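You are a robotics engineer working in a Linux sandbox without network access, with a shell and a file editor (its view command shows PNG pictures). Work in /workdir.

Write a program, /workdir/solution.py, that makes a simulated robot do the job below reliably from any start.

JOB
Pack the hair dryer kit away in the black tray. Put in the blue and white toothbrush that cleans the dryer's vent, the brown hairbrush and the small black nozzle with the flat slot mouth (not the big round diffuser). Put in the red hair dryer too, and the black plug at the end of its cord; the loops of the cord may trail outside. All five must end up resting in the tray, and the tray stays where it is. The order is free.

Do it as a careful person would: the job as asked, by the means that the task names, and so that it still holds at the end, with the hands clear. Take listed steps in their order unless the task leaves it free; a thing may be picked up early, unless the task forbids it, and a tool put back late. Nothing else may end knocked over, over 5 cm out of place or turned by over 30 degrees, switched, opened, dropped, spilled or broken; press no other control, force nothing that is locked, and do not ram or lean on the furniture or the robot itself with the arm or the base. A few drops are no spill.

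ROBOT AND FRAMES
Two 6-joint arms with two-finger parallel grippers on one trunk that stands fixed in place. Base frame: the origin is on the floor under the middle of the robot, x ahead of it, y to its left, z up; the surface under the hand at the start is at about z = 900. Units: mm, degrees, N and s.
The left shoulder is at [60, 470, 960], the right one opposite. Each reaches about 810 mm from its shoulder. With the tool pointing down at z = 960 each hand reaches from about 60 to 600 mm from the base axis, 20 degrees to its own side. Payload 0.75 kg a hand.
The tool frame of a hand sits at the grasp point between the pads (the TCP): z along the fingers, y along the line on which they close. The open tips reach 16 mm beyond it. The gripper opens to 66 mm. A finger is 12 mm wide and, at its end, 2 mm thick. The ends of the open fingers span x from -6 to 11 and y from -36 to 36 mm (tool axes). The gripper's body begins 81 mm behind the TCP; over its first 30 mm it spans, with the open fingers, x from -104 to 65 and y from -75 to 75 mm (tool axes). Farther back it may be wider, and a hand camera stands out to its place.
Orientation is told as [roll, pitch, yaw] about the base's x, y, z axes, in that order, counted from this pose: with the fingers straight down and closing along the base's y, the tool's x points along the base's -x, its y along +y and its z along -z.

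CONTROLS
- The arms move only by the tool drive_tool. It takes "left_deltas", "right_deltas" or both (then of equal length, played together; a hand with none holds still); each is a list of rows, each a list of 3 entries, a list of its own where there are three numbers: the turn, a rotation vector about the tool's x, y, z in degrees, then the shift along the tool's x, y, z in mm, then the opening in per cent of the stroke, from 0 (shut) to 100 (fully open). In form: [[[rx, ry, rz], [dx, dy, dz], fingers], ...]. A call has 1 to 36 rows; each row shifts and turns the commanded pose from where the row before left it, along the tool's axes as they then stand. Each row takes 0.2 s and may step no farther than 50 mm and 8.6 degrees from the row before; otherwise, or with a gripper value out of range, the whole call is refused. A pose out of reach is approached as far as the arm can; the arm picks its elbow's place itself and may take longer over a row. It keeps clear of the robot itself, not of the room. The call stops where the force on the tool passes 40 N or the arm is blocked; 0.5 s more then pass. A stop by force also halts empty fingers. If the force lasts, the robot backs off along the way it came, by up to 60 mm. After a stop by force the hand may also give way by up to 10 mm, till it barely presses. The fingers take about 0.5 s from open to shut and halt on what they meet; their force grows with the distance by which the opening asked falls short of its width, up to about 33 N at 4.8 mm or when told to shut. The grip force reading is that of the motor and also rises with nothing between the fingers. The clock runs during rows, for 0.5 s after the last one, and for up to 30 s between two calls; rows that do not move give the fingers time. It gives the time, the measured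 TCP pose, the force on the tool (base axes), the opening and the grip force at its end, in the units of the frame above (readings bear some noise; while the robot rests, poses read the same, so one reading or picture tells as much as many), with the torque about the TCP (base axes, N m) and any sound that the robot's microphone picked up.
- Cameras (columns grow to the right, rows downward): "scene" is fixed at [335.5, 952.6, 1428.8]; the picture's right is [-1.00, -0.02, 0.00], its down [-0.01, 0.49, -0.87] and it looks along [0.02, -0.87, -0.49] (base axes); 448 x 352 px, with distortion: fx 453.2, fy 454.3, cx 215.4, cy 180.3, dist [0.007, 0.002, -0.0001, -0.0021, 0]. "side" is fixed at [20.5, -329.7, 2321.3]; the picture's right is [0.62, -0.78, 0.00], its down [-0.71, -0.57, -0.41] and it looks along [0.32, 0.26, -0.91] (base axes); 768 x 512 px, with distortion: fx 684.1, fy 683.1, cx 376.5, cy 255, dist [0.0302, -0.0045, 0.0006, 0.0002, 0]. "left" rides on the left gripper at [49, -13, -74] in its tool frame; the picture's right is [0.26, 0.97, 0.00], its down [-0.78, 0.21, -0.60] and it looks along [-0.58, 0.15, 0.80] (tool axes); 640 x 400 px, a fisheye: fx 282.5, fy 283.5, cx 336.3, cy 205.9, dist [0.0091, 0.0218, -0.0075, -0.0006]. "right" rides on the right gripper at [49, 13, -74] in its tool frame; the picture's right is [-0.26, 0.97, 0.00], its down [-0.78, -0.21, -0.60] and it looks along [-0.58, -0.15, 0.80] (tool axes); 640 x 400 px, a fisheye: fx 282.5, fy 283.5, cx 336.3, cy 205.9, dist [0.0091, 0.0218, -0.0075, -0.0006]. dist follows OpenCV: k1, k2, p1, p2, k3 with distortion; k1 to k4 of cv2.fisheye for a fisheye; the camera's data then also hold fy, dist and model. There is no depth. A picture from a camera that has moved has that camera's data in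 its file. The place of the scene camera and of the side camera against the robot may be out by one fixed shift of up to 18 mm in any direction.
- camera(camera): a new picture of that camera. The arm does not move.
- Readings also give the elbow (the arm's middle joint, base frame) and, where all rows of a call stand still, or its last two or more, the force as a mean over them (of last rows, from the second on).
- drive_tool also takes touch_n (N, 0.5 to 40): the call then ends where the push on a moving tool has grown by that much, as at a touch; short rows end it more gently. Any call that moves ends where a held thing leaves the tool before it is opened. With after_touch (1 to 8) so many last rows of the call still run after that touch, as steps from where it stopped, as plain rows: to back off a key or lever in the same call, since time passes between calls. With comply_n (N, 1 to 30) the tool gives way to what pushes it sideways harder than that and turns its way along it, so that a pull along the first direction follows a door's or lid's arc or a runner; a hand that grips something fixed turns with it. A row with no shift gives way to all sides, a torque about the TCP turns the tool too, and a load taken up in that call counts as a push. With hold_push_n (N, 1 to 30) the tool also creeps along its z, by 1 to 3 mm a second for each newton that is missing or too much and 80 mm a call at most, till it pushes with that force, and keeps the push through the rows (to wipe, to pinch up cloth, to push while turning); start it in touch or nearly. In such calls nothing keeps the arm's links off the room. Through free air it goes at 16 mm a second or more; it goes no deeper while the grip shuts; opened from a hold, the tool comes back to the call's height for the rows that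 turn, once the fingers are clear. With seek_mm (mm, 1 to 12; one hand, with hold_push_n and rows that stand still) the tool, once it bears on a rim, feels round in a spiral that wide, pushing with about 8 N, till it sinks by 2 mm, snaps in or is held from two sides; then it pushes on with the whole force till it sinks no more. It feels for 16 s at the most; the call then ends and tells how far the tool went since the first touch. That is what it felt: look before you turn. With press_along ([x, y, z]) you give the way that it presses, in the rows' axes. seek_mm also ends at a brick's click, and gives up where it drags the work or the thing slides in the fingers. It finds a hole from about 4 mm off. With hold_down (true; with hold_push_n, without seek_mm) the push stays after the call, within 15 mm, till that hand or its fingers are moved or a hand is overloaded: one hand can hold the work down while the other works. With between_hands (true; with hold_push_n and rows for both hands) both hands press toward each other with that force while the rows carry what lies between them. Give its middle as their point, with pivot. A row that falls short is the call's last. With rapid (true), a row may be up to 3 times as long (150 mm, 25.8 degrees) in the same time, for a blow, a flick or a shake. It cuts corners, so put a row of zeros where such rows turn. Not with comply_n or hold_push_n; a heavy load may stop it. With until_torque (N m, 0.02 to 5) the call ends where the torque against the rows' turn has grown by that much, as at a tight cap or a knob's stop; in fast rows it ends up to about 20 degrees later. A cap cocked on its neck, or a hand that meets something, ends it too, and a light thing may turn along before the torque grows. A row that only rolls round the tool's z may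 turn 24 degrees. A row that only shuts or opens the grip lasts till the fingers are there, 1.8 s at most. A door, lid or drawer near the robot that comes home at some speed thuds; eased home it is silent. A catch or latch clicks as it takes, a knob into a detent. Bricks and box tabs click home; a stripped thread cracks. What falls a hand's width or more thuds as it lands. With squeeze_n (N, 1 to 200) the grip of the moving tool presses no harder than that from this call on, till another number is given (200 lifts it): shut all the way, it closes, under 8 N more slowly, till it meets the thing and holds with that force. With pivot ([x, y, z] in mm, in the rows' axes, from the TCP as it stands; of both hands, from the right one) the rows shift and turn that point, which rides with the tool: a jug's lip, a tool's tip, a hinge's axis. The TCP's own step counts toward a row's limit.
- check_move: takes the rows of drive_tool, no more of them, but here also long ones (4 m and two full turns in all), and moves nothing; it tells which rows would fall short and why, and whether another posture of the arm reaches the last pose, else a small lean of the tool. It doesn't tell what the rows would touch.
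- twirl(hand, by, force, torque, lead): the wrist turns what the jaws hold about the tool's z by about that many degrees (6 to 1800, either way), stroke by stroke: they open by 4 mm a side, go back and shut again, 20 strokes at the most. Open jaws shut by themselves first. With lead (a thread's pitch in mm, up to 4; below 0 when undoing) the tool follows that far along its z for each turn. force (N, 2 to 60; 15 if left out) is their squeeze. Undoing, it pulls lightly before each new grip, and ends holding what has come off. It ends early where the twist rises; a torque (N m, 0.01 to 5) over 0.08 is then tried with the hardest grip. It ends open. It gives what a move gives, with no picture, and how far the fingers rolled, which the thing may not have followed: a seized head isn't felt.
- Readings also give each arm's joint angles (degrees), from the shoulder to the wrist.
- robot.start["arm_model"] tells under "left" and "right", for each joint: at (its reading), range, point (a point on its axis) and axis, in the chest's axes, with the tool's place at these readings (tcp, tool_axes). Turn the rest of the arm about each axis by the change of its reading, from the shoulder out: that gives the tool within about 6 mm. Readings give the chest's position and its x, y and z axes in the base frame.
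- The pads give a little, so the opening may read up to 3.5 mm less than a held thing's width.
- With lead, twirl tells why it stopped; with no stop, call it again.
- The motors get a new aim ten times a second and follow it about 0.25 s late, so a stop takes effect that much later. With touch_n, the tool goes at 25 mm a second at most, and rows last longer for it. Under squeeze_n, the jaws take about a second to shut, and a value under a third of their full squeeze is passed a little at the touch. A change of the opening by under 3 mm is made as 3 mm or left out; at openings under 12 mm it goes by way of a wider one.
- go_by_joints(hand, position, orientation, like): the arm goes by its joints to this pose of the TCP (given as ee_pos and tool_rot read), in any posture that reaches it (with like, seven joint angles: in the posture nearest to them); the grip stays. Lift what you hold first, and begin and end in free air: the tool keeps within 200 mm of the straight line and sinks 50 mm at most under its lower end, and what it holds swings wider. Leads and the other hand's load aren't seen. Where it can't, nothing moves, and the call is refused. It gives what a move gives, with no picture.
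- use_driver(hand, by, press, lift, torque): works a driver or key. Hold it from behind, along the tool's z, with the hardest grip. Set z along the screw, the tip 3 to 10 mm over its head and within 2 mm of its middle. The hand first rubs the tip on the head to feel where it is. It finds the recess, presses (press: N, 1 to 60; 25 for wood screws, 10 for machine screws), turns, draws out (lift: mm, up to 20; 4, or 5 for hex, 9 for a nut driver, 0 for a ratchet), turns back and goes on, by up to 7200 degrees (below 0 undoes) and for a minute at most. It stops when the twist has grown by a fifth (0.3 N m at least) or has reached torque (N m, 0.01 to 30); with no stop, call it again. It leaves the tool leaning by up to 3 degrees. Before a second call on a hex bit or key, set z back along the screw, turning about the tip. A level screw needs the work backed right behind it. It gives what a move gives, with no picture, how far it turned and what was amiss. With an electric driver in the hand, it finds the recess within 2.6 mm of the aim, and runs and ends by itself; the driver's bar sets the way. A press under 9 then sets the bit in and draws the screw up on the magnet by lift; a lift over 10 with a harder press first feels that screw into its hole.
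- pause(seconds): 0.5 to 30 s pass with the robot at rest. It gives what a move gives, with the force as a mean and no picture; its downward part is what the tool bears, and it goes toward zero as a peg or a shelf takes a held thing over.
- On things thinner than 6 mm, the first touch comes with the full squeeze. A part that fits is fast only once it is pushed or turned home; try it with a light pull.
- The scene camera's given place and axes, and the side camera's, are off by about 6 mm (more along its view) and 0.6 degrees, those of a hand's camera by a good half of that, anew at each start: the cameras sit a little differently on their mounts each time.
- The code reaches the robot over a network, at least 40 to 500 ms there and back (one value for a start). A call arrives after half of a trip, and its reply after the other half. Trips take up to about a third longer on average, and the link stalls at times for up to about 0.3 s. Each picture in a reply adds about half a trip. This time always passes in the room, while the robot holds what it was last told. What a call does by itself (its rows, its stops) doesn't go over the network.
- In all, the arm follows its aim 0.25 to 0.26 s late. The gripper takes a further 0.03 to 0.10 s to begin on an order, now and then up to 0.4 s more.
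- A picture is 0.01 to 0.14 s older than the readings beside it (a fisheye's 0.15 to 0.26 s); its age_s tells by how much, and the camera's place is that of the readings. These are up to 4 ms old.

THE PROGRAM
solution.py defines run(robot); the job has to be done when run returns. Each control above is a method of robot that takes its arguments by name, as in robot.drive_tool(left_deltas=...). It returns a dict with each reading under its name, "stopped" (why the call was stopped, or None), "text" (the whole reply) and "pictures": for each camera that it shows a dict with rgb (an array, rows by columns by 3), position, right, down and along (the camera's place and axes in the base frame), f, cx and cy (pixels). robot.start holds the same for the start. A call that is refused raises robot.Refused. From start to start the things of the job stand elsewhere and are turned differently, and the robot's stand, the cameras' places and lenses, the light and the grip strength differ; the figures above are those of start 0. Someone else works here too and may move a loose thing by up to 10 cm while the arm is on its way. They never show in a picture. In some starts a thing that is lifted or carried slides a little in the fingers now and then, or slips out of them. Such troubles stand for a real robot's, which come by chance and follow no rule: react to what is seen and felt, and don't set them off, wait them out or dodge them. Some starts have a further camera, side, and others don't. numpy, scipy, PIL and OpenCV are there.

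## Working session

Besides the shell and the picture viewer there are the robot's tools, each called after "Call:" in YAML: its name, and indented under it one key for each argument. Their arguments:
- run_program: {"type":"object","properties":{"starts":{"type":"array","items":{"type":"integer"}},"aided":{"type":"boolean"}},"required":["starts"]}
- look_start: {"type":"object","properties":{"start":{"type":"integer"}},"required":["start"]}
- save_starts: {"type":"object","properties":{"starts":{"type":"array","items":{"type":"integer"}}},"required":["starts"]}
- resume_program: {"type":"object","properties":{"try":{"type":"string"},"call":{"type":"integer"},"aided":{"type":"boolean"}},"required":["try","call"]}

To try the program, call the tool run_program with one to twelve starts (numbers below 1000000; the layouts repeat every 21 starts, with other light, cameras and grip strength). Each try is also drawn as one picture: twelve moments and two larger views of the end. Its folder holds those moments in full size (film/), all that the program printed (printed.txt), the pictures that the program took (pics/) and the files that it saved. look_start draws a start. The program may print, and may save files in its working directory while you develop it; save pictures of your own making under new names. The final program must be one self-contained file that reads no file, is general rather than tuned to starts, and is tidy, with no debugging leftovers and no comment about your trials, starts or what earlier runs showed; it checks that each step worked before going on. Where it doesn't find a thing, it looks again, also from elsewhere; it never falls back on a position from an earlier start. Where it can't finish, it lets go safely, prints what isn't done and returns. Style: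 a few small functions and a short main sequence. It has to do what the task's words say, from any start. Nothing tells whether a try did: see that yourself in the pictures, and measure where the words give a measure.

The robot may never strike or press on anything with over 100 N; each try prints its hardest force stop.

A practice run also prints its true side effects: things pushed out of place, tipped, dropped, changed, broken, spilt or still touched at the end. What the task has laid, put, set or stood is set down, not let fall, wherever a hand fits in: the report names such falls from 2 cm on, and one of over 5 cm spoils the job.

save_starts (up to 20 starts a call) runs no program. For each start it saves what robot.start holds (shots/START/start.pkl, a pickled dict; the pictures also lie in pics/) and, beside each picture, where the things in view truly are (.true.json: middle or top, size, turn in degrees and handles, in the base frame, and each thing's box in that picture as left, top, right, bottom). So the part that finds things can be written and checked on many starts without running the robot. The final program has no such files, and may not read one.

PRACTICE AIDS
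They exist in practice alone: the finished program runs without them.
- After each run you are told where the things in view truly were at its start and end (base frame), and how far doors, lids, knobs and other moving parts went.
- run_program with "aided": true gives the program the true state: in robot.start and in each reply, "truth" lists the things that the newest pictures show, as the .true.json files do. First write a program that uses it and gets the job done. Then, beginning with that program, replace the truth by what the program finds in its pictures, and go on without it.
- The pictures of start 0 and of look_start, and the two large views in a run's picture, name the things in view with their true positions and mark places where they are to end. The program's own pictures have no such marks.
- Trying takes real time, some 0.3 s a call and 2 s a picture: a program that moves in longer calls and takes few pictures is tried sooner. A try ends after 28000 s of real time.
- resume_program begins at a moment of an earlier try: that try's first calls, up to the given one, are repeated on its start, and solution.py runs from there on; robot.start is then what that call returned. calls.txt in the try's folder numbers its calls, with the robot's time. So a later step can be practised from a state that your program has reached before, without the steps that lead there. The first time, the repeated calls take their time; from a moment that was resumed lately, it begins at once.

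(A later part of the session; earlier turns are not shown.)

```bash
cd /workdir; cat solution.py | sed -n 1,420p
```

```text
"""Packs the hair dryer kit into the black tray, guided by the two hand cameras.

The hands look over the counter, calibrate themselves on the tray's outline and find the five things by their shapes
and colours. Each thing is then looked at from close by, grasped, carried low and set down, and the tray is inspected.
Whatever has moved, slipped or not come to lie within the rim is found and packed again.

Lengths are in mm and angles in degrees, in the base frame. A thing lies at a place (x, y, yaw). A hand is at a pose
(x, y, z, yaw, lean, roll). A grasp is (slide along the thing, height, turn against the thing, lean, roll).
"""
from collections import Counter, namedtuple
from contextlib import suppress
from dataclasses import dataclass, replace
from functools import cache, partial
from itertools import pairwise, product

import cv2
import numpy as np
from scipy.optimize import least_squares
from scipy.spatial import ConvexHull
from scipy.spatial.transform import Rotation

COUNTER, FLOOR, RIM = 900., 904., 920.   # heights of the counter, the tray's floor and its rim
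TRAY = np.array([185., 135.])            # half sizes of the tray, outside
INSIDE = TRAY - 10
FRONT = 240.                             # what is nearer than this belongs to the robot
SAFE = 1025.                             # the TCP's height on the way from one thing to the next
STROKE = 66.
RANDOM = np.random.default_rng(0)


class Trouble(Exception):
    """A step did not go as planned; it can be tried again."""


# ---------------------------------------------------------------- the things

def part(colour, *ellipsoids):
    """A convex part of one colour, as points on ellipsoids (centre, half sizes) that span it."""
    ball = np.array([[np.cos(a) * np.cos(e), np.sin(a) * np.cos(e), np.sin(e)]
                     for a in np.radians(range(0, 360, 30)) for e in np.radians(range(-90, 91, 45))])
    return colour, np.vstack([e[:3] + ball * e[3:] for e in np.array(ellipsoids, float)])


@dataclass(eq=False)
class Thing:
    """Its frame has the origin under the grasp point; the fingers close across the first axis."""
    name: str
    parts: list
    height: float                    # of the TCP at the grasp, over what the thing lies on
    width: float                     # between the fingers
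    opening: float                   # with which the fingers come down round it
    enough: float                    # the score from which a sighting of it counts
    weights: tuple = (.4, .3, .07)   # how much its edges and each of its colours count toward that
    roll: int = 12                   # how far the hand may be rolled to the side
    slides: tuple = (0,)             # how far along it the grasp may be shifted
    turns: tuple = (0, 180)          # the hand's yaws against it
    yaws: tuple = (0, 360, 10)       # the range of its yaws in the tray
    swings: bool = False             # whether it is long and smooth enough to swing between the pads
    leeway: float = 13               # how far beyond the foot of the rim it may seem to reach when it is packed

    @property
    def colours(self):
        return list({colour: None for colour, _ in self.parts if colour})

    @property
    def black(self):
        return self.colours[0] == 'dark'


DRYER = Thing('hair dryer', [
    part('red', (53, 25, 35, 37, 37, 35), (58, -5, 33, 37, 18, 34), (72, -104, 19, 20, 2, 19)),
    part('dark', (16, 0, 27, 6, 19, 17), (-57, 0, 14, 9, 15, 14)),
    part('dark', (-67, 0, 12, 3, 5, 5), (-78, 0, 9, 3, 4, 4))],
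    height=25, width=32, opening=62, enough=.35, roll=28, yaws=(60, 111, 5), leeway=4)
PLUG = Thing('plug', [
    part('dark', (-10, 0, 8, 2, 9, 6), (14, 0, 9, 1, 14, 8)),
    part('dark', (17, -11, 9, 4, 6, 9), (17, 11, 9, 4, 6, 9)),
    part('dark', (-30, 0, 6, 1, 4.5, 4.5), (-12, 0, 8, 1, 6.5, 6)),
    *(part('brass', (22, y, 9, 1, 1.2, 2), (35, y, 9, 1, 1.2, 2)) for y in (-6.4, 6.4))],
    height=14, width=24, opening=38, enough=.42, weights=(.55, .08, .3), yaws=(130, 191, 10))
HAIRBRUSH = Thing('hairbrush', [
    part('brown', (-74, 0, 9, 13, 13, 9), (10, 0, 9, 5, 11, 9)),
    part('brown', (10, 0, 9, 3, 11, 8), (45, 0, 9, 10, 28, 9), (85, 0, 9, 20, 32, 9), (118, 0, 9, 28, 28, 9)),
    part('dark', (68, 0, 21, 20, 24, 5), (118, 0, 21, 22, 24, 5)),
    part(None, (70, 0, 38, 10, 18, 4), (125, 0, 38, 10, 18, 4))],
    height=18, width=24, opening=48, enough=.38, slides=(0, 8, -15), swings=True)
TOOTHBRUSH = Thing('toothbrush', [
    part('blue', (-44, 0, 5, 1, 7.5, 5), (27, 0, 5, 3, 5.5, 4)),
    part(None, (-65, 0, 5, 7, 7, 5), (-46, 0, 5, 1, 7, 5)),
    part(None, (32, 0, 5, 2, 5, 3), (110, 0, 8, 6, 6, 8)),
    part('pale', (58, 0, 5, 1, 4.5, 3), (86, 0, 5, 1, 5, 3))],
    height=14, width=13, opening=36, enough=.52, weights=(.25, .3, .2), roll=4, slides=(0, 20, 40, -25, -50),
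    swings=True)
NOZZLE = Thing('nozzle', [
    part('dark', (0, 0, 1, 24, 24, 1), (0, 0, 12, 24, 24, 1), (-27, 0, 54, 6, 7, 2), (27, 0, 54, 6, 7, 2)),
    part('hollow', (0, 0, 55, 31, 5.5, 1))],
    height=19, width=48, opening=66, enough=.47, weights=(.5, .17, .2), turns=(0, 180, 25, -25, 155, -155),
    yaws=(0, 360, 30))
BARREL, FUNNEL = (replace(thing, parts=thing.parts[:1]) for thing in (DRYER, NOZZLE))
CORD = replace(PLUG, parts=[part(None, (-30, 0, 6, 4, 4, 4), (-85, 0, 6, 4, 4, 4))])   # its stiff end at the plug

# The plug goes first, since the cord would push it against the rim once the dryer lies in the tray.
KIT = [PLUG, DRYER, HAIRBRUSH, TOOTHBRUSH, NOZZLE]
BY_SIZE = [DRYER, HAIRBRUSH, TOOTHBRUSH, NOZZLE, PLUG]


# ---------------------------------------------------------------- geometry

def wrap(angle):
    return (angle + 180) % 360 - 180


def apart(place, other):
    """How far two places are apart, with a degree counted as a millimetre."""
    return np.linalg.norm([*(place - other)[:2], wrap(place[2] - other[2])])


def from_frame(place, points):
    """Points (x, y, ...) given in the frame of a place, as seen from outside it. Broadcasts."""
    place, points = np.asarray(place, float), np.asarray(points, float)
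    turned = np.exp(1j * np.radians(place[..., 2])) * (points[..., 0] + 1j * points[..., 1])
    xy = place[..., 0] + 1j * place[..., 1] + turned
    rest = np.broadcast_to(points[..., 2:], xy.shape + (points.shape[-1] - 2,))
    return np.concatenate([np.stack([xy.real, xy.imag], -1), rest], -1)


def to_frame(place, points):
    """The inverse of from_frame, for one place."""
    points = np.array(points, float)
    points[..., :2] -= place[:2]
    return from_frame((0, 0, -place[2]), points)


def grid_round(centre, half, cell, height):
    steps = np.arange(-int(half / cell), int(half / cell) + 1) * cell
    return np.stack(np.broadcast_arrays(centre[0] + steps, centre[1] + steps[:, None], height), -1)


@cache
def footprint(thing):
    """Points round the outlines of a thing's parts, seen from above."""
    hulls = [cv2.convexHull(points[:, :2].astype(np.float32)) for _, points in thing.parts]
    corners = [cv2.approxPolyDP(hull, 1.5, True)[:, 0] for hull in hulls]
    return np.vstack([np.linspace(a, b, int(np.linalg.norm(b - a) / 15) + 1, endpoint=False)
                      for c in corners for a, b in zip(c, np.roll(c, 1, 0))])


def rim_gap(tray, points):
    """How far points lie inside the tray's rim; below 0 if they are beyond it."""
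    over = np.abs(to_frame(tray, points)[..., :2]) - (INSIDE - 12)
    return 12 - np.linalg.norm(np.maximum(over, 0), axis=-1) - np.minimum(over.max(-1), 0)


def rest_height(tray, place):
    return FLOOR if rim_gap(tray, place[:2]) > 0 else COUNTER


def tool_axes(pose):
    """The tool's axes (as columns) at poses: leaned forward, rolled to the side, then turned."""
    (cy, cl, cr), (sy, sl, sr) = (f(np.radians(np.moveaxis(pose[..., 3:], -1, 0))) for f in (np.cos, np.sin))
    axes = [(-cl, sl * sr, -sl * cr), (0 * cr, cr, sr), (sl, cl * sr, -cl * cr)]
    return np.stack([np.stack([cy * x - sy * y, sy * x + cy * y, z], -1) for x, y, z in axes], -1)


def backed(pose, distance):
    """Poses drawn back along the fingers."""
    return pose - distance * np.concatenate([tool_axes(pose)[..., 2], 0 * pose[..., 3:]], -1)


def raised(pose, height):
    return pose + np.array([0, 0, height, 0, 0, 0])


def rotation(vector):
    return cv2.Rodrigues(np.radians(vector))[0]


def turn_between(axes, other):
    return Rotation.from_matrix(axes.T @ other).as_rotvec(degrees=True)


# ---------------------------------------------------------------- the arms

class Arm:
    """One arm. Its poses are true ones: the calibrated offsets are added to the joints' readings."""
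    JOINTS = [0, 1, 3, 4, 5, 6]
    WRIST = 200.   # from the wrist to the TCP

    def __init__(self, robot, name):
        self.robot, self.name = robot, name
        model, chest = robot.start['arm_model'][name], np.array(robot.start['chest position'])
        self.zero, self.axes, points = (np.array(model[key])[self.JOINTS] for key in ('at', 'axis', 'point'))
        self.points, self.tcp, self.tool = points + chest, model['tcp'] + chest, np.array(model['tool_axes']).T
        self.shoulder = self.points[1]
        self.side = np.sign(self.shoulder[1])
        self.errors = np.zeros(9)                          # the joints' offsets, and the camera's turn on its mount
        self.eye = np.array([49., -13 * self.side, -74])   # the camera's place in the tool's frame
        self.way = np.zeros(6)                             # the direction in which each joint was last driven
        self.opening = STROKE
        self.read(robot.start)

    def read(self, reply):
        self.joints = np.array(reply[self.name + '_joint angles'])[self.JOINTS]
        self.width = reply[self.name + '_gripper_width']

    def chain(self, joints):
        """The tool's axes and place at these joint angles, and how they change with them."""
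        turn, shift, axes, points = np.eye(3), np.zeros(3), [], []
        for axis, point, angle in zip(self.axes, self.points, joints - self.zero):
            axes.append(turn @ axis)
            points.append(turn @ point + shift)
            turn = turn @ rotation(axis * angle)
            shift = points[-1] - turn @ point
        tcp = turn @ self.tcp + shift
        return turn @ self.tool, tcp, np.hstack([np.radians(np.cross(axes, tcp - points)), axes]).T

    def solve(self, pose, joints):
        """The joint readings, near the given ones, at which the hand is at the pose."""
        wanted = tool_axes(pose)
        for _ in range(6):
            axes, tcp, rates = self.chain(joints + self.errors[:6])
            miss = np.r_[pose[:3] - tcp, axes @ turn_between(axes, wanted)]
            joints = joints + np.clip(np.linalg.lstsq(rates, miss, rcond=None)[0], -10, 10)
        return joints

    @property
    def pose(self):
        axes, tcp, _ = self.chain(self.joints + self.errors[:6])
        lean, roll, yaw = Rotation.from_matrix(axes * [-1, 1, -1]).as_euler('yxz', degrees=True)
        return np.r_[tcp, yaw, -lean, roll]

    def wrist(self, pose):
        """The wrist's place, from the shoulder."""
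        return pose[..., :3] - self.WRIST * tool_axes(pose)[..., 2] - self.shoulder

    def twist(self, pose):
        """The hand's yaw against the arm's own bearing."""
        wrist = self.wrist(pose)
        return wrap(pose[..., 3] - np.degrees(np.arctan2(wrist[..., 1], wrist[..., 0])))

    def within_reach(self, pose, reach=598):
        """The pose, drawn in toward the shoulder till the wrist is within that reach."""
        wrist = self.wrist(pose)
        scale = np.sqrt(reach ** 2 - wrist[2] ** 2) / np.linalg.norm(wrist[:2])
        return pose + np.r_[min(scale - 1, 0) * wrist[:2], 0, 0, 0, 0]

    def path(self, start, goal, step):
        """Poses up to the goal: the wrist goes straight and its last joint stays within its range."""
        change = goal - start
        change[3] = wrap(change[3])
        change[3] += 360 * np.round((self.twist(goal) - self.twist(start) - change[3]) / 360)
        count = int(np.ceil((np.linalg.norm(change[:3]) + 5 * np.linalg.norm(change[3:]) + 1e-6) / step))
        shares = np.linspace(0, 1, count + 1)[1:, None]
        poses = start + shares * change
        poses[:, :2] += (self.wrist(start) * (1 - shares) + self.wrist(goal) * shares - self.wrist(poses))[:, :2]
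        return poses

    def drive(self, steps):
        """Plays steps (turn, shift) with the present opening."""
        rows = [[turn.tolist(), shift.tolist(), float(100 * self.opening / STROKE)] for turn, shift in steps]
        for start in range(0, len(rows), 36):
            reply = self.robot.drive_tool(**{self.name + '_deltas': rows[start:start + 36]})
            self.read(reply)
            if reply['stopped']:
                self.way = np.zeros(6)
                raise Trouble(f'the {self.name} arm was {reply["stopped"]}')

    def move(self, goal, step=35):
        """Goes to the pose and tells by how much it is missed.

        Where a joint turns round, the lag that friction gives it is taken up first."""
        start = self.pose
        play = np.array([.12, .3 + .0012 * np.linalg.norm(start[:2] - self.shoulder[:2]), .48, .1, .25, .2])
        joints, aims = self.joints, [self.joints + self.way * play]
        for pose in self.path(start, goal, step):
            ahead = self.solve(pose, joints)
            way = np.where(np.abs(ahead - joints) > .04, np.sign(ahead - joints), self.way)
            if (way != self.way).any():
                aims.append(joints + way * play)
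            joints, self.way = ahead, way
            aims.append(joints + way * play)
        self.drive([(turn_between(axes, next_axes), axes.T @ (next_tcp - tcp))
                    for (axes, tcp, _), (next_axes, next_tcp, _) in pairwise(map(self.chain, aims))])
        return np.linalg.norm(self.pose[:3] - goal[:3])

    def set_fingers(self, opening):
        self.opening = opening
        self.drive([(np.zeros(3), np.zeros(3))] * 2)


# ---------------------------------------------------------------- pictures

# Where the open fingers show in the left hand's picture; in the right hand's they are mirrored.
FINGERS = [[(-40, 150), (30, 128), (110, 133), (264, 108), (268, 165), (215, 260), (170, 370), (140, 400), (-40, 400)],
           [(400, 185), (420, 148), (545, 226), (600, 236), (630, 270), (680, 400), (423, 400), (416, 280)]]
# The corner of each fingertip, counted from the picture's middle column, and the two edges that meet there.
TIPS = [[(-90, 127), (-40, 5), (-2, 40)], [(90, 171), (34, 22), (-18, 36)]]


def soft(value):
    return np.clip(value, -1, 1)


def morph(operation, picture, size):
    return cv2.morphologyEx(picture, operation, np.ones((size, size)))


grown, shrunk = partial(morph, cv2.MORPH_DILATE), partial(morph, cv2.MORPH_ERODE)


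def fill(picture, points, value):
    cv2.fillConvexPoly(picture, cv2.convexHull(np.int32(np.round(points * 16))), value, shift=4)


def slopes(picture, blur):
    """The gradient as complex numbers."""
    along_rows, along_columns = np.gradient(cv2.GaussianBlur(np.float32(picture), (0, 0), blur))
    return along_columns + 1j * along_rows


def colours_of(rgb):
    """How much each pixel of a picture, in which the counter is white, looks like each colour (-1 to 1)."""
    light, (red, green, blue) = rgb.mean(2), np.moveaxis(np.log(rgb + .06), 2, 0)
    warm, yellow = red - green, green - blue
    gilt = morph(cv2.MORPH_TOPHAT, rgb[..., 1] - rgb[..., 2], 9) * (grown(cv2.blur(warm, (5, 5)), 7) < .25)
    depth = morph(cv2.MORPH_BLACKHAT, np.log(np.minimum(light, .25) + .03), 35)
    return {
        'red': morph(cv2.MORPH_CLOSE, soft(np.minimum(warm - .4, .3 * warm + .05 - yellow) / .1), 11),
        'brown': soft(np.minimum(np.minimum(warm - .2, yellow - .1), yellow - .3 * warm) / .07),
        'blue': soft((blue - red - .4) / .15),
        'tinted': soft((np.abs(red - blue) - .18) / .1),
        'brass': grown(soft((gilt - .032) / .014), 2),
        'pale': soft((morph(cv2.MORPH_TOPHAT, light, 19) - .07) / .04),
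        'dark': soft(np.minimum(.45 - light, .25 - np.abs(red - blue)) / .08),
        'hollow': soft((depth - .5) / .2)}


class View:
    """A picture of a hand camera: its brightness and colours, and the ways between its pixels and the room."""

    def __init__(self, arm, picture):
        self.arm, self.joints = arm, arm.joints
        self.mount = arm.chain(arm.joints)[0].T @ np.array([picture[key] for key in ('right', 'down', 'along')]).T
        self.centre, self.focal = np.array([picture['cx'], picture['cy']]), np.array([picture['f'], picture['fy']])
        self.lens = np.r_[picture['dist'][::-1], 1]
        clear = cv2.circle(np.zeros(picture['rgb'].shape[:2], np.uint8), tuple(map(int, self.centre)), 316, 1, -1)
        for finger in map(np.array, FINGERS):
            cv2.fillPoly(clear, [finger if arm.side > 0 else finger * [-1, 1] + [674, 0]], 0)
        self.clear = cv2.erode(clear, np.ones((3, 3)), borderValue=0) > 0
        rgb = cv2.GaussianBlur(picture['rgb'].astype(np.float32), (0, 0), .8)
        seen = rgb[self.clear]
        rgb /= np.median(seen[seen.sum(1) > .7 * np.percentile(seen.sum(1), 97)], 0)
        self.light, self.colours = rgb.mean(2), colours_of(rgb)

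    def camera(self, errors=None):
        """The camera's true axes and place."""
        errors = self.arm.errors if errors is None else errors
        axes, tcp, _ = self.arm.chain(self.joints + errors[:6])
        return axes @ rotation(errors[6:]) @ self.mount, tcp + axes @ self.arm.eye

    def pixels(self, points):
        axes, eye = self.camera()
        rays = (points - eye) @ axes
        across = np.linalg.norm(rays[..., :2], axis=-1, keepdims=True) + 1e-9
        angle = np.arctan2(across, rays[..., 2:])
        return self.centre + self.focal * rays[..., :2] / across * angle * np.polyval(self.lens, angle ** 2)

    def rays(self, pixels):
        flat = (pixels - self.centre) / self.focal
        angle = bent = np.linalg.norm(flat, axis=-1, keepdims=True) + 1e-9
        for _ in range(5):
            angle = bent / np.polyval(self.lens, angle ** 2)
        return np.concatenate([flat / bent * np.sin(angle), np.cos(angle)], -1)

    def on_grid(self, layers, grid):
        """Layers of the picture as they fall on a grid of points; zero where nothing is seen."""
        pixels = self.pixels(grid).astype(np.float32)
        return [cv2.remap(np.float32(layer * self.clear), pixels, None, cv2.INTER_LINEAR) for layer in layers]


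def on_plane(eye, rays, height):
    return eye + rays * (height - eye[2]) / np.minimum(rays[..., 2:], -.05)


# ---------------------------------------------------------------- the tray, and calibrating on it

ERRORS = np.array([1, .6, .6, 3, 3, 3, .35, .35, .35])   # how far an arm's errors may be from zero
GATES = 100, 40, 15, 6, 3   # how many pixels a point may lie off the tray's outline, round by round
AGREEING = 500              # how many points of the outline have to agree with a fit


def place_camera(views):
    """Finds where an arm's camera sits on its hand, if the corners of both fingertips show clearly in its pictures."""
    arm, dark = views[0].arm, soft((.45 - np.max([view.light for view in views], 0)) / .1)
    across, offsets = [], []
    for (corner, *edges), y in zip(np.array(TIPS) * [int(arm.side), 1], (-33.8, 33.8)):
        wedge = -np.ones((33, 33), np.float32)
        fill(wedge, 16 + np.array([(0, 0), *edges, sum(edges)]), 1)
        left, top = corner + (307, -30)
        score = cv2.filter2D(dark, -1, wedge / wedge.size)[top:top + 61, left:left + 61]
        if score.max() < .9:
            return
        ray = views[0].mount @ views[0].rays(np.add((left, top), cv2.minMaxLoc(score)[3]))
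        across.append(np.eye(3) - np.outer(ray, ray))
        offsets.append(across[-1] @ (8.6, y * arm.side, 16))
    arm.eye = np.linalg.solve(sum(across), sum(offsets))


def spot_tray(views):
    """The rough place of the tray: a dark oblong of its size with the light counter round it."""
    grid, best = grid_round((480, 0), 700, 8, RIM), (-np.inf, None)
    dark = soft(sum(view.on_grid([soft((.45 - view.light) / .1)], grid)[0] for view in views) / 2)
    for yaw in range(-90, 90, 5):
        gap = rim_gap((0, 0, yaw), grid_round((0, 0), 280, 8, 0))
        weights = np.select([gap > 50, gap > 0, gap > -20, gap > -50], [.3, 1, 0, -1])
        score = cv2.filter2D(dark, -1, weights, borderType=cv2.BORDER_CONSTANT)
        best = max(best, (score.max(), (*grid.reshape(-1, 3)[score.argmax(), :2], yaw)))
    return np.array(best[1])
```

```bash
cd /workdir; cat solution.py | sed -n 420,800p
```

```text
def outline_miss(view, rays, tray, errors=None):
    """By how many pixels rays pass inside the tray's outline."""
    axes, eye = view.camera(errors)
    gap = np.maximum(*(rim_gap(tray, on_plane(eye, rays @ axes.T, height)) for height in (COUNTER, RIM - 3)))
    distance = np.linalg.norm(on_plane(eye, rays @ axes.T, RIM) - eye, axis=-1)
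    return (gap + 10) * 280 * (eye[2] - RIM) ** .5 / distance ** 1.5


def tray_border(view, tray):
    """Rays to the border of the dark areas that lie mostly on the tray, and to points just beyond it."""
    dark = morph(cv2.MORPH_OPEN, np.uint8((view.light < .45) & view.clear), 13)
    count, areas = cv2.connectedComponents(dark)
    rows, columns = (index[::7] for index in np.nonzero(dark))
    inside = outline_miss(view, view.rays(np.c_[columns, rows]), tray) > 0
    dark = np.uint8(np.bincount(areas[rows, columns], inside - .4, count) > 10)[areas]
    border = (grown(dark, 3) > dark) & (view.light > .45) & (shrunk(np.uint8(view.clear), 7) > 0)
    rows, columns = (index[::3] for index in np.nonzero(border))
    slope = slopes(view.light, 2)[rows, columns]
    outward = np.c_[slope.real, slope.imag] / (np.abs(slope)[:, None] + 1e-9)
    pixels = np.c_[columns, rows] - outward / 2
    return view.rays(np.stack([pixels, pixels + 2 * outward]))


def fit_tray(views, tray, spread, gates=GATES):
    """Fits the tray's place and the errors of the views' arms, known so far to that spread, to the tray's outline.

    Sets the arms' errors; gives how many points of the outline agree with the place, and the place."""
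    arms = list({view.arm: None for view in views})
    prior = np.concatenate([tray] + [arm.errors for arm in arms])
    spread = np.concatenate([[30, 30, 5]] + [spread] * len(arms))

    def misses(shift, borders):
        values = prior + shift * spread
        errors = dict(zip(arms, values[3:].reshape(-1, 9)))
        return [outline_miss(view, rays, values[:3], errors[view.arm]) for view, rays in zip(views, borders)]

    def residuals(shift, borders, gate):
        return np.r_[np.arctan(np.concatenate(misses(shift, borders)) * 3 / gate), shift * 2]

    borders, shift = [tray_border(view, tray) for view in views], np.zeros(len(prior))
    for gate in gates:
        near = [rays[0][(np.abs(at) < gate) & (at - beyond > .8)]
                for rays, (at, beyond) in zip(borders, misses(shift, borders))]
        shift = least_squares(residuals, shift, args=(near, gate), max_nfev=8).x
    values = prior + shift * spread
    for arm, errors in zip(arms, values[3:].reshape(-1, 9)):
        arm.errors = errors
    return np.sum(np.abs(np.concatenate(misses(shift, near))) < 1.5), values[:3]


# ---------------------------------------------------------------- finding the things

Sighting = namedtuple('Sighting', 'score place')


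def first(entries):
    return entries[0]


def ranked(sightings):
    return sorted(sightings, key=first, reverse=True)


def evidence(view, thing, tray, surface, grid, cell):
    """What a view shows on a grid: whether it is seen, its edges' doubled direction, and the thing's colours."""
    seen, light, *colours = view.on_grid([1, view.light] + [view.colours[name] for name in thing.colours], grid)
    sure = shrunk(seen, 7) > .99
    if thing.black:   # the tray's black rim is left out, but the plug's pins may lie against it
        gap = rim_gap(tray, grid)
        own = gap > (-7 if thing is PLUG else 4) if surface == FLOOR else gap < -11
        sure, colours = sure & own, [colour * own for colour in colours]
    slope = slopes(np.log(light + .03), 1) / cell
    edges = slope ** 2 / (np.abs(slope) ** 2 + .001) * sure
    return np.float32([seen, edges.real, edges.imag] + colours)


def pattern(thing, place, surface, eye, cell, reach):
    """The weights for the layers of evidence, for a thing as it is seen from the eye."""
    labels = np.zeros((2 * reach + 1,) * 2, np.uint8)
    for colour, points in thing.parts:
        shadow = on_plane(eye, from_frame(place, points) + [0, 0, surface] - eye, surface + 10)
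        fill(labels, (shadow[:, :2] - place[:2]) / cell + reach, 1 + thing.colours.index(colour) if colour else 255)
    areas = [np.uint8(labels == 1 + k) for k in range(len(thing.colours))]
    rings = [grown(area, 2 * int(7 / cell) + 1) * (labels <= k) for k, area in enumerate(areas)]
    edges = sum(slope ** 2 / (np.abs(slope) + 1e-6) for slope in (slopes(area, .7) for area in areas))
    edges *= grown(np.uint8(labels == 255), 3) == 0
    edges *= thing.weights[0] / np.abs(edges).sum()
    return np.float32([edges.real, edges.imag] + [weight * (area / (area.sum() + 1) - ring / (ring.sum() + 1))
                                                  for weight, area, ring in zip(thing.weights[1:], areas, rings)])


def visible(view, centre):
    return view.on_grid([1], grid_round(centre, 40, 5, FLOOR))[0].mean()


def best_views(views, centre):
    """The few views that show the surroundings of a point best."""
    worth = [visible(view, centre) / np.sum((view.camera()[1] - np.r_[centre[:2], FLOOR]) ** 2) for view in views]
    return [views[k] for k in np.argsort(worth)[::-1][:3] if worth[k] >= .4 * max(worth)]


def match(thing, views, tray, surface, centre, half, cell, yaws):
    """Sightings of a thing on a surface within half of the centre, the best first.

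    Over a wide area the views are merged into one from far above."""
    reach = int((np.linalg.norm(footprint(thing), axis=1).max() + 60) / cell)
    grid = grid_round(centre, half + reach * cell, cell, surface + 10)
    shown = [(view.camera()[1], evidence(view, thing, tray, surface, grid, cell)) for view in views]
    if half > 300:
        total = sum(layers / np.sum((grid - eye) ** 2 / 400 ** 2, -1) ** 3 for eye, layers in shown)
        shown = [(np.r_[centre[:2], 1e5], np.float32(total / (total[0] + .02)))]
    scores = [sum(cv2.matchTemplate(layer, weights, cv2.TM_CCORR) for eye, layers in shown for layer, weights in zip(
        layers[1:], pattern(thing, np.r_[centre[:2], yaw], surface, eye, cell, reach))) for yaw in yaws]
    grid, turn = grid[reach:-reach, reach:-reach], np.argmax(scores, 0)
    off_surface = ((rim_gap(tray, grid) > 0) != (surface == FLOOR)) | (grid[..., 0] < FRONT)
    best = np.max(scores, 0) - 9 * off_surface
    peaks = zip(*np.nonzero(best == grown(best, int(80 / cell))))
    return ranked(Sighting(best[at], np.r_[grid[at][:2], wrap(yaws[turn[at]])]) for at in peaks)


def locate(thing, views, tray, expected, half):
    """Sightings of a thing where it is expected and within half of there: in and out of the tray, either way round.

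    All scores are raised alike, to make up for what is hidden round the clearest sighting."""
    views, gap, sightings = best_views(views, expected), rim_gap(tray, expected[:2]), []
    for surface in [surface for surface, near in ((FLOOR, gap > -half), (COUNTER, gap < half)) if near]:
        best = partial(match, thing, views, tray, surface)
        found = [sighting.place for sighting in best(expected, half, 3, range(0, 360, 10))[:3]]
        for place in expected, *found, best(found[0], 60, 3, found[0][2] + np.arange(170, 191, 10))[0].place:
            place = best(place, 6, 1.5, place[2] + np.arange(-8, 9, 4))[0].place
            sightings.append(best(place, 2, 1, place[2] + np.arange(-2, 3, 2))[0])
    shown = sum(max(visible(view, ranked(sightings)[0].place), .7) for view in views)
    return [Sighting(score / shown, place) for score, place in sightings]


def search(thing, views, tray, others):
    """Sightings of a thing in the tray, and at the likeliest places on the counter."""
    yield from locate(thing, views, tray, tray, 170)
    seeds = match(FUNNEL if thing is NOZZLE else thing, views, tray, COUNTER, (480, 0), 700, 4, range(0, 360, 10))
    for seed in [seed for seed in seeds[:8] if not mistaken(thing, seed.place, others)][:3]:
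        yield from locate(thing, views, tray, seed.place, 30)


def mistaken(thing, place, others):
    """Whether a black thing would lie where another thing is known to be."""
    return thing.black and any(
        cv2.pointPolygonTest(cv2.convexHull(np.float32(points[:, :2])), to_frame(lying, place[:2]), True) > -6
        for other, lying in others for _, points in other.parts)


def swing(thing, lean, before, now):
    """By how much a held thing has swung about the pads between two views: the angle at which its outline fits."""
    def shown(view, colour, angle):
        axes, tcp, _ = view.arm.chain(view.joints + view.arm.errors[:6])
        plane = grid_round((0, 0), 100, 1, 0)[60:-60] @ rotation((0, -lean - angle, 0)) + (0, 0, 3)
        return view.on_grid([view.colours[colour] + 1], tcp + plane @ axes.T)[0]

    def outline(view, angle):
        slope = slopes(shown(view, 'tinted', angle), 1.5)[near]
        return slope / (np.linalg.norm(slope) + 1e-6)

    near = grown(np.uint8(cv2.blur(shown(before, thing.colours[0], 0), (3, 3)) > 1.1), 15) > 0
    taken = outline(before, 0)
    return max(sorted(range(-24, 25, 2), key=abs), key=lambda angle: np.vdot(taken, outline(now, angle)).real)


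# ---------------------------------------------------------------- what is in the way

BLOCKED, UNREACHABLE = 100, 1000   # the costs of a pose at which the hand would hit something, or which it can't take


@cache
def profile(thing):
    """A map of how high a thing stands, round its origin."""
    grid, heights = grid_round((0, 0), 160, 2, 1), 0
    for _, points in thing.parts:
        faces = ConvexHull(points).equations
        levels = -grid @ faces[:, [0, 1, 3]].T / np.where(np.abs(faces[:, 2]) > 1e-6, faces[:, 2], 1e-6)
        top, bottom = levels[..., faces[:, 2] >= -1e-6].min(-1), levels[..., faces[:, 2] < -1e-6].max(-1)
        heights = np.maximum(heights, top * (top >= bottom))
    return np.float32(heights)


class Relief:
    """A map of how high the counter, the tray and the things on them stand."""
    CORNER, CELL, CELLS = np.array([100., -800.]), 2., np.array([400, 850])

    def __init__(self, tray, lying):
        grid = np.stack(np.meshgrid(*map(np.arange, self.CELLS)), -1) * self.CELL + self.CORNER
        gap, self.widened = rim_gap(tray, grid), {}
        self.heights = np.select([gap > 0, gap > -11], [FLOOR, RIM], COUNTER).astype(np.float32)
        for thing, place in lying:
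            layer = cv2.remap(profile(thing), np.float32(to_frame(place, grid) / 2 + 80), None, cv2.INTER_NEAREST)
            self.heights = np.maximum(self.heights, (layer + rest_height(tray, place)) * (layer > 0), dtype=np.float32)

    def sample(self, layer, points):
        cells = np.clip(np.round((points[..., :2] - self.CORNER) / self.CELL), 0, self.CELLS - 1).astype(int)
        return layer[cells[..., 1], cells[..., 0]]

    def height(self, points, margin):
        """The greatest height within the margin round each point."""
        if margin not in self.widened:
            disc = cv2.getStructuringElement(cv2.MORPH_ELLIPSE, (margin + 1, margin + 1))
            self.widened[margin] = cv2.dilate(self.heights, disc)
        return self.sample(self.widened[margin], points)

    def room(self, points, surface=FLOOR):
        """How far a surface is free round each point."""
        return self.sample(self.CELL * cv2.distanceTransform(np.uint8(self.heights == surface), cv2.DIST_L2, 5), points)


def hand_points(poses, opening):
    """The corners of the fingers, the gripper's body and its camera, and the way of the fingertips as they shut."""
    finger = ((-6, 11), 3, 16), ((-9, 12), 9, 2), ((-12, 14), 16, -15), ((-16, 16), 26, -40)
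    inner = ((-12, 14), 0, -25), ((-16, 16), 0, -50)
    body = [(-25, 75, -81), (25, 75, -81), (65, 25, -72), (-60, 30, -81), (-104, 30, -81)]
    half = [(x, opening / 2 + y, z) for xs, y, z in finger + inner for x in xs] + body
    half += [(0, opening * share, 16) for share in (.2, .3, .4)]
    corners = np.array(half + [(x, -y, z) for x, y, z in half])
    return poses[..., None, :3] + corners @ np.swapaxes(tool_axes(poses), -1, -2)


def reach_cost(arm, poses):
    """What speaks against poses for which the arm has to stretch, with the room to lift from them.

    Near its full stretch the joints' friction reads as a force that can stop it."""
    stretch = np.linalg.norm(arm.wrist(raised(poses, 35)), axis=-1)
    return (np.maximum(stretch - 562, 0) / 7) ** 2 + 20 * (stretch > 585) + UNREACHABLE * (stretch > 595)


def hand_cost(arm, poses, opening, relief, surface):
    """What speaks against having the hand at these poses: the arm's limits, or things in its way."""
    cost, points = reach_cost(arm, poses) + UNREACHABLE * (np.abs(arm.twist(poses)) > 160), hand_points(poses, opening)
    for margin, weight in (0, BLOCKED), (4, 8), (8, 3), (14, 1):
        height = relief.height(points, margin)
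        cost = cost + weight * ((height > surface) & (height + margin > points[..., 2])).any(-1)
    return cost


# ---------------------------------------------------------------- planning

Plan = namedtuple('Plan', 'cost thing arm grasp goal lift')
Push = namedtuple('Push', 'cost thing arm grasp aside')
SHOVE = 20   # how far a push goes on beyond the middle of a thing


def hand_at(place, grasps, surface):
    """The hand's poses for grasps of a thing at a place. Broadcasts."""
    slide, height, turn, lean, roll = np.moveaxis(grasps, -1, 0)
    x, y = np.moveaxis(from_frame(place, np.stack([slide, 0 * slide], -1)), -1, 0)
    return np.stack(np.broadcast_arrays(x, y, surface + height, place[..., 2] + turn, lean, roll), -1)


def held_at(poses, grasp):
    """The places of a thing that is held with the grasp by a hand at the poses."""
    places = poses[..., [0, 1, 3]] - [0, 0, grasp[2]]
    return from_frame(places, (-grasp[0], 0, 0)) + places * [0, 0, 1]


def grasps_of(thing):
    """The ways to hold a thing with the fingertips above what it lies on, and a cost for each."""
    leans, rolls = range(-25, 41, 5), range(-thing.roll, thing.roll + 1, 4)
    grasps = np.array(list(product(thing.slides, [0], thing.turns, leans, rolls)), float)
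    slide, _, turn, lean, roll = grasps.T
    lowest = hand_points(hand_at(np.zeros(3), grasps, 0), thing.opening)[..., 2].min(-1)
    grasps[:, 1] = np.maximum(thing.height - 16 * (1 - np.cos(np.radians(lean))), min(thing.height - 16, 2) - lowest)
    tilted = (lean / np.where(lean > 0, 14, 10)) ** 2 + 8 * (roll / thing.roll) ** 2
    return grasps, np.abs(slide) / 12 + np.abs(wrap(2 * turn)) / 25 + tilted


def free_grasps(scene, thing):
    """For each arm that has any: the best grasps that it reaches with nothing in the hand's way, and their costs.

    After two failed tries the costs are shaken, so that other grasps get their turn."""
    place, (grasps, cost), ways = scene.where[thing], grasps_of(thing), {}
    relief = Relief(scene.tray, scene.others(thing) + [(BARREL, place)] * (thing is DRYER))
    noise = RANDOM.uniform(0, 8 * max(scene.tries[thing] - 1, 0), len(cost))
    surface = rest_height(scene.tray, place)
    for arm in scene.arms:
        total = cost + hand_cost(arm, hand_at(place, grasps, surface), thing.opening, relief, surface)
        if good := [i for i in np.argsort(total + noise) if total[i] < BLOCKED][:200]:
            ways[arm] = grasps[good], (total + noise)[good]
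    return ways


def crowding(room):
    return (np.maximum(24 - room, 0) / 5) ** 2


def wish(scene, thing, slots):
    """What speaks against places in the tray's frame: the cord is to lead out over the right rim, uncrossed."""
    x, y, yaw = slots.T
    if thing is DRYER:
        plug = to_frame(scene.tray, scene.where[PLUG])[0] if PLUG in scene.where else -TRAY[0]
        return ((yaw - 85) / 12) ** 2 + np.abs(y + 30) / 20 + (np.maximum(min(plug, -90) + 100 - x, 0) / 10) ** 2
    if thing is PLUG:
        return ((yaw - 165) / 20) ** 2 + ((y + 70) / 10) ** 2 + ((x + 115) / 10) ** 2
    return 20 * ((x > -30) & (y < 0))   # behind the dryer, where only a high lift would bring it


class Choices:
    """The grasps with which a thing can be taken from where it lies, and the places in the tray for it."""

    def __init__(self, scene, thing, overhang=False):
        self.thing, self.relief, self.grasps = thing, Relief(scene.tray, scene.others(thing)), free_grasps(scene, thing)
        slots = np.array(list(product(range(-150, 151, 10), range(-100, 101, 10), range(*thing.yaws))), float)
        places, outline = from_frame(scene.tray, slots) + [0, 0, scene.tray[2]], footprint(thing)
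        outline = outline[outline[:, 0] > -12] if overhang else outline
        room = self.relief.room(from_frame(places[:, None], outline)).min(-1)
        fingers = np.array([[0, 1], [0, -1]]) * (thing.width / 2 + 12)
        self.places = places[room > 3]
        self.outlines = from_frame(self.places[:, None], np.r_[outline, fingers])
        if not self.grasps or not len(self.places):
            raise Trouble(f'there is no way to bring the {thing.name} into the tray')
        self.place_cost = (crowding(room) + wish(scene, thing, slots))[room > 3]
        self.cost = self.place_cost + np.min([cost + reach_cost(arm, hand_at(self.places, grasp, FLOOR))
                                              for arm, ways in self.grasps.items() for grasp, cost in zip(*ways)], 0)


def arrange(choices, tray):
    """Books a place for each thing by moving them in turn; gives the first thing's cost for crowding the rest."""
    corner = tray[:2] - 220
    cells = [np.int32((choice.outlines - corner) / 2) for choice in choices]

    def crowded(k, booked):
        empty = np.ones((220, 220), np.uint8)
        for other in booked.keys() - {k}:
            for _, points in choices[other].thing.parts:
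                fill(empty, (from_frame(choices[other].places[booked[other]], points[:, :2]) - corner) / 2, 0)
        room = cv2.distanceTransform(empty, cv2.DIST_L2, 3) - cv2.distanceTransform(1 - empty, cv2.DIST_L2, 3)
        return crowding(2 * np.minimum(room, 99)[cells[k][..., 1], cells[k][..., 0]].min(-1))

    def attempt():
        booked = {}
        for noise in 8, 2, 0, 0:
            for k in RANDOM.permutation(len(choices)):
                booked[k] = np.argmin(choices[k].cost + crowded(k, booked) + noise * RANDOM.gumbel(size=len(cells[k])))
        return sum(choices[k].cost[i] + crowded(k, booked)[i] / 2 for k, i in booked.items()), booked

    return crowded(0, min((attempt() for _ in range(15 * len(choices) - 14)), key=first)[1])


def route(plan, start, relief):
    """A low way to carry a thing, straight or by a point to the side: its cost, and its corners.

    Height, length and passing closely by something higher all count against a way."""
    def way(*corners):
        poses = np.vstack([arm.path(a, b, 15) for a, b in pairwise(corners)])
        swept = from_frame(held_at(poses, grasp)[:, None], footprint(plan.thing))
        points = hand_points(poses, plan.thing.width)
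        height = 16 + max(relief.height(swept, 6).max() + grasp[1],
                          (relief.height(points, 6) - points[..., 2] + poses[:, 2:3]).max())
        cost = np.clip(height - COUNTER - grasp[1] - 40, 0, 25) + 3 * (len(poses) / len(straight) - 1)
        cost += sum(min((relief.height(swept, margin) > height - grasp[1]).any(-1).sum(), 3) for margin in (10, 16, 22))
        return cost, [raised(corner, height - corner[2]) for corner in corners]

    arm, grasp, goal = plan.arm, plan.grasp, hand_at(plan.goal, plan.grasp, FLOOR)
    straight = arm.path(start, goal, 15)
    ways, marks = [way(start, goal)], straight[np.linspace(0, len(straight) - 1, 5).astype(int)]
    for spot, turn, aside in product(marks[1:4], marks[::2], range(-120, 121, 40)) if ways[0][0] > 2 else ():
        via = np.r_[spot[0] + aside, spot[1:3], turn[3:]]
        if via[0] > FRONT + 60 and reach_cost(arm, via) < 6 and abs(arm.twist(via)) < 160:
            ways.append(way(start, via, goal))
    return min(ways, key=first)


def plan_move(scene, thing, later, overhang=False):
    """The best arm, grasp and place in the tray for a thing, carried low and leaving room for the later ones.

    If no arm can take the dryer all the way, it is first laid over the rim, where the other arm reaches it."""
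    own, rest, plans = Choices(scene, thing, overhang), [], []
    for other in later:
        with suppress(Trouble):
            rest.append(Choices(scene, other))
    extra = arrange([own] + rest, scene.tray)
    for (arm, (grasps, cost)), k in product(own.grasps.items(), np.argsort(own.cost + extra)[:400]):
        goal = own.places[k]
        total = cost + hand_cost(arm, hand_at(goal, grasps, FLOOR), thing.width + 14, own.relief, FLOOR)
        plans.append(Plan(total.min() + own.place_cost[k] + extra[k], thing, arm, grasps[total.argmin()], goal, 0))
    best = plans[0]._replace(cost=np.inf)
```

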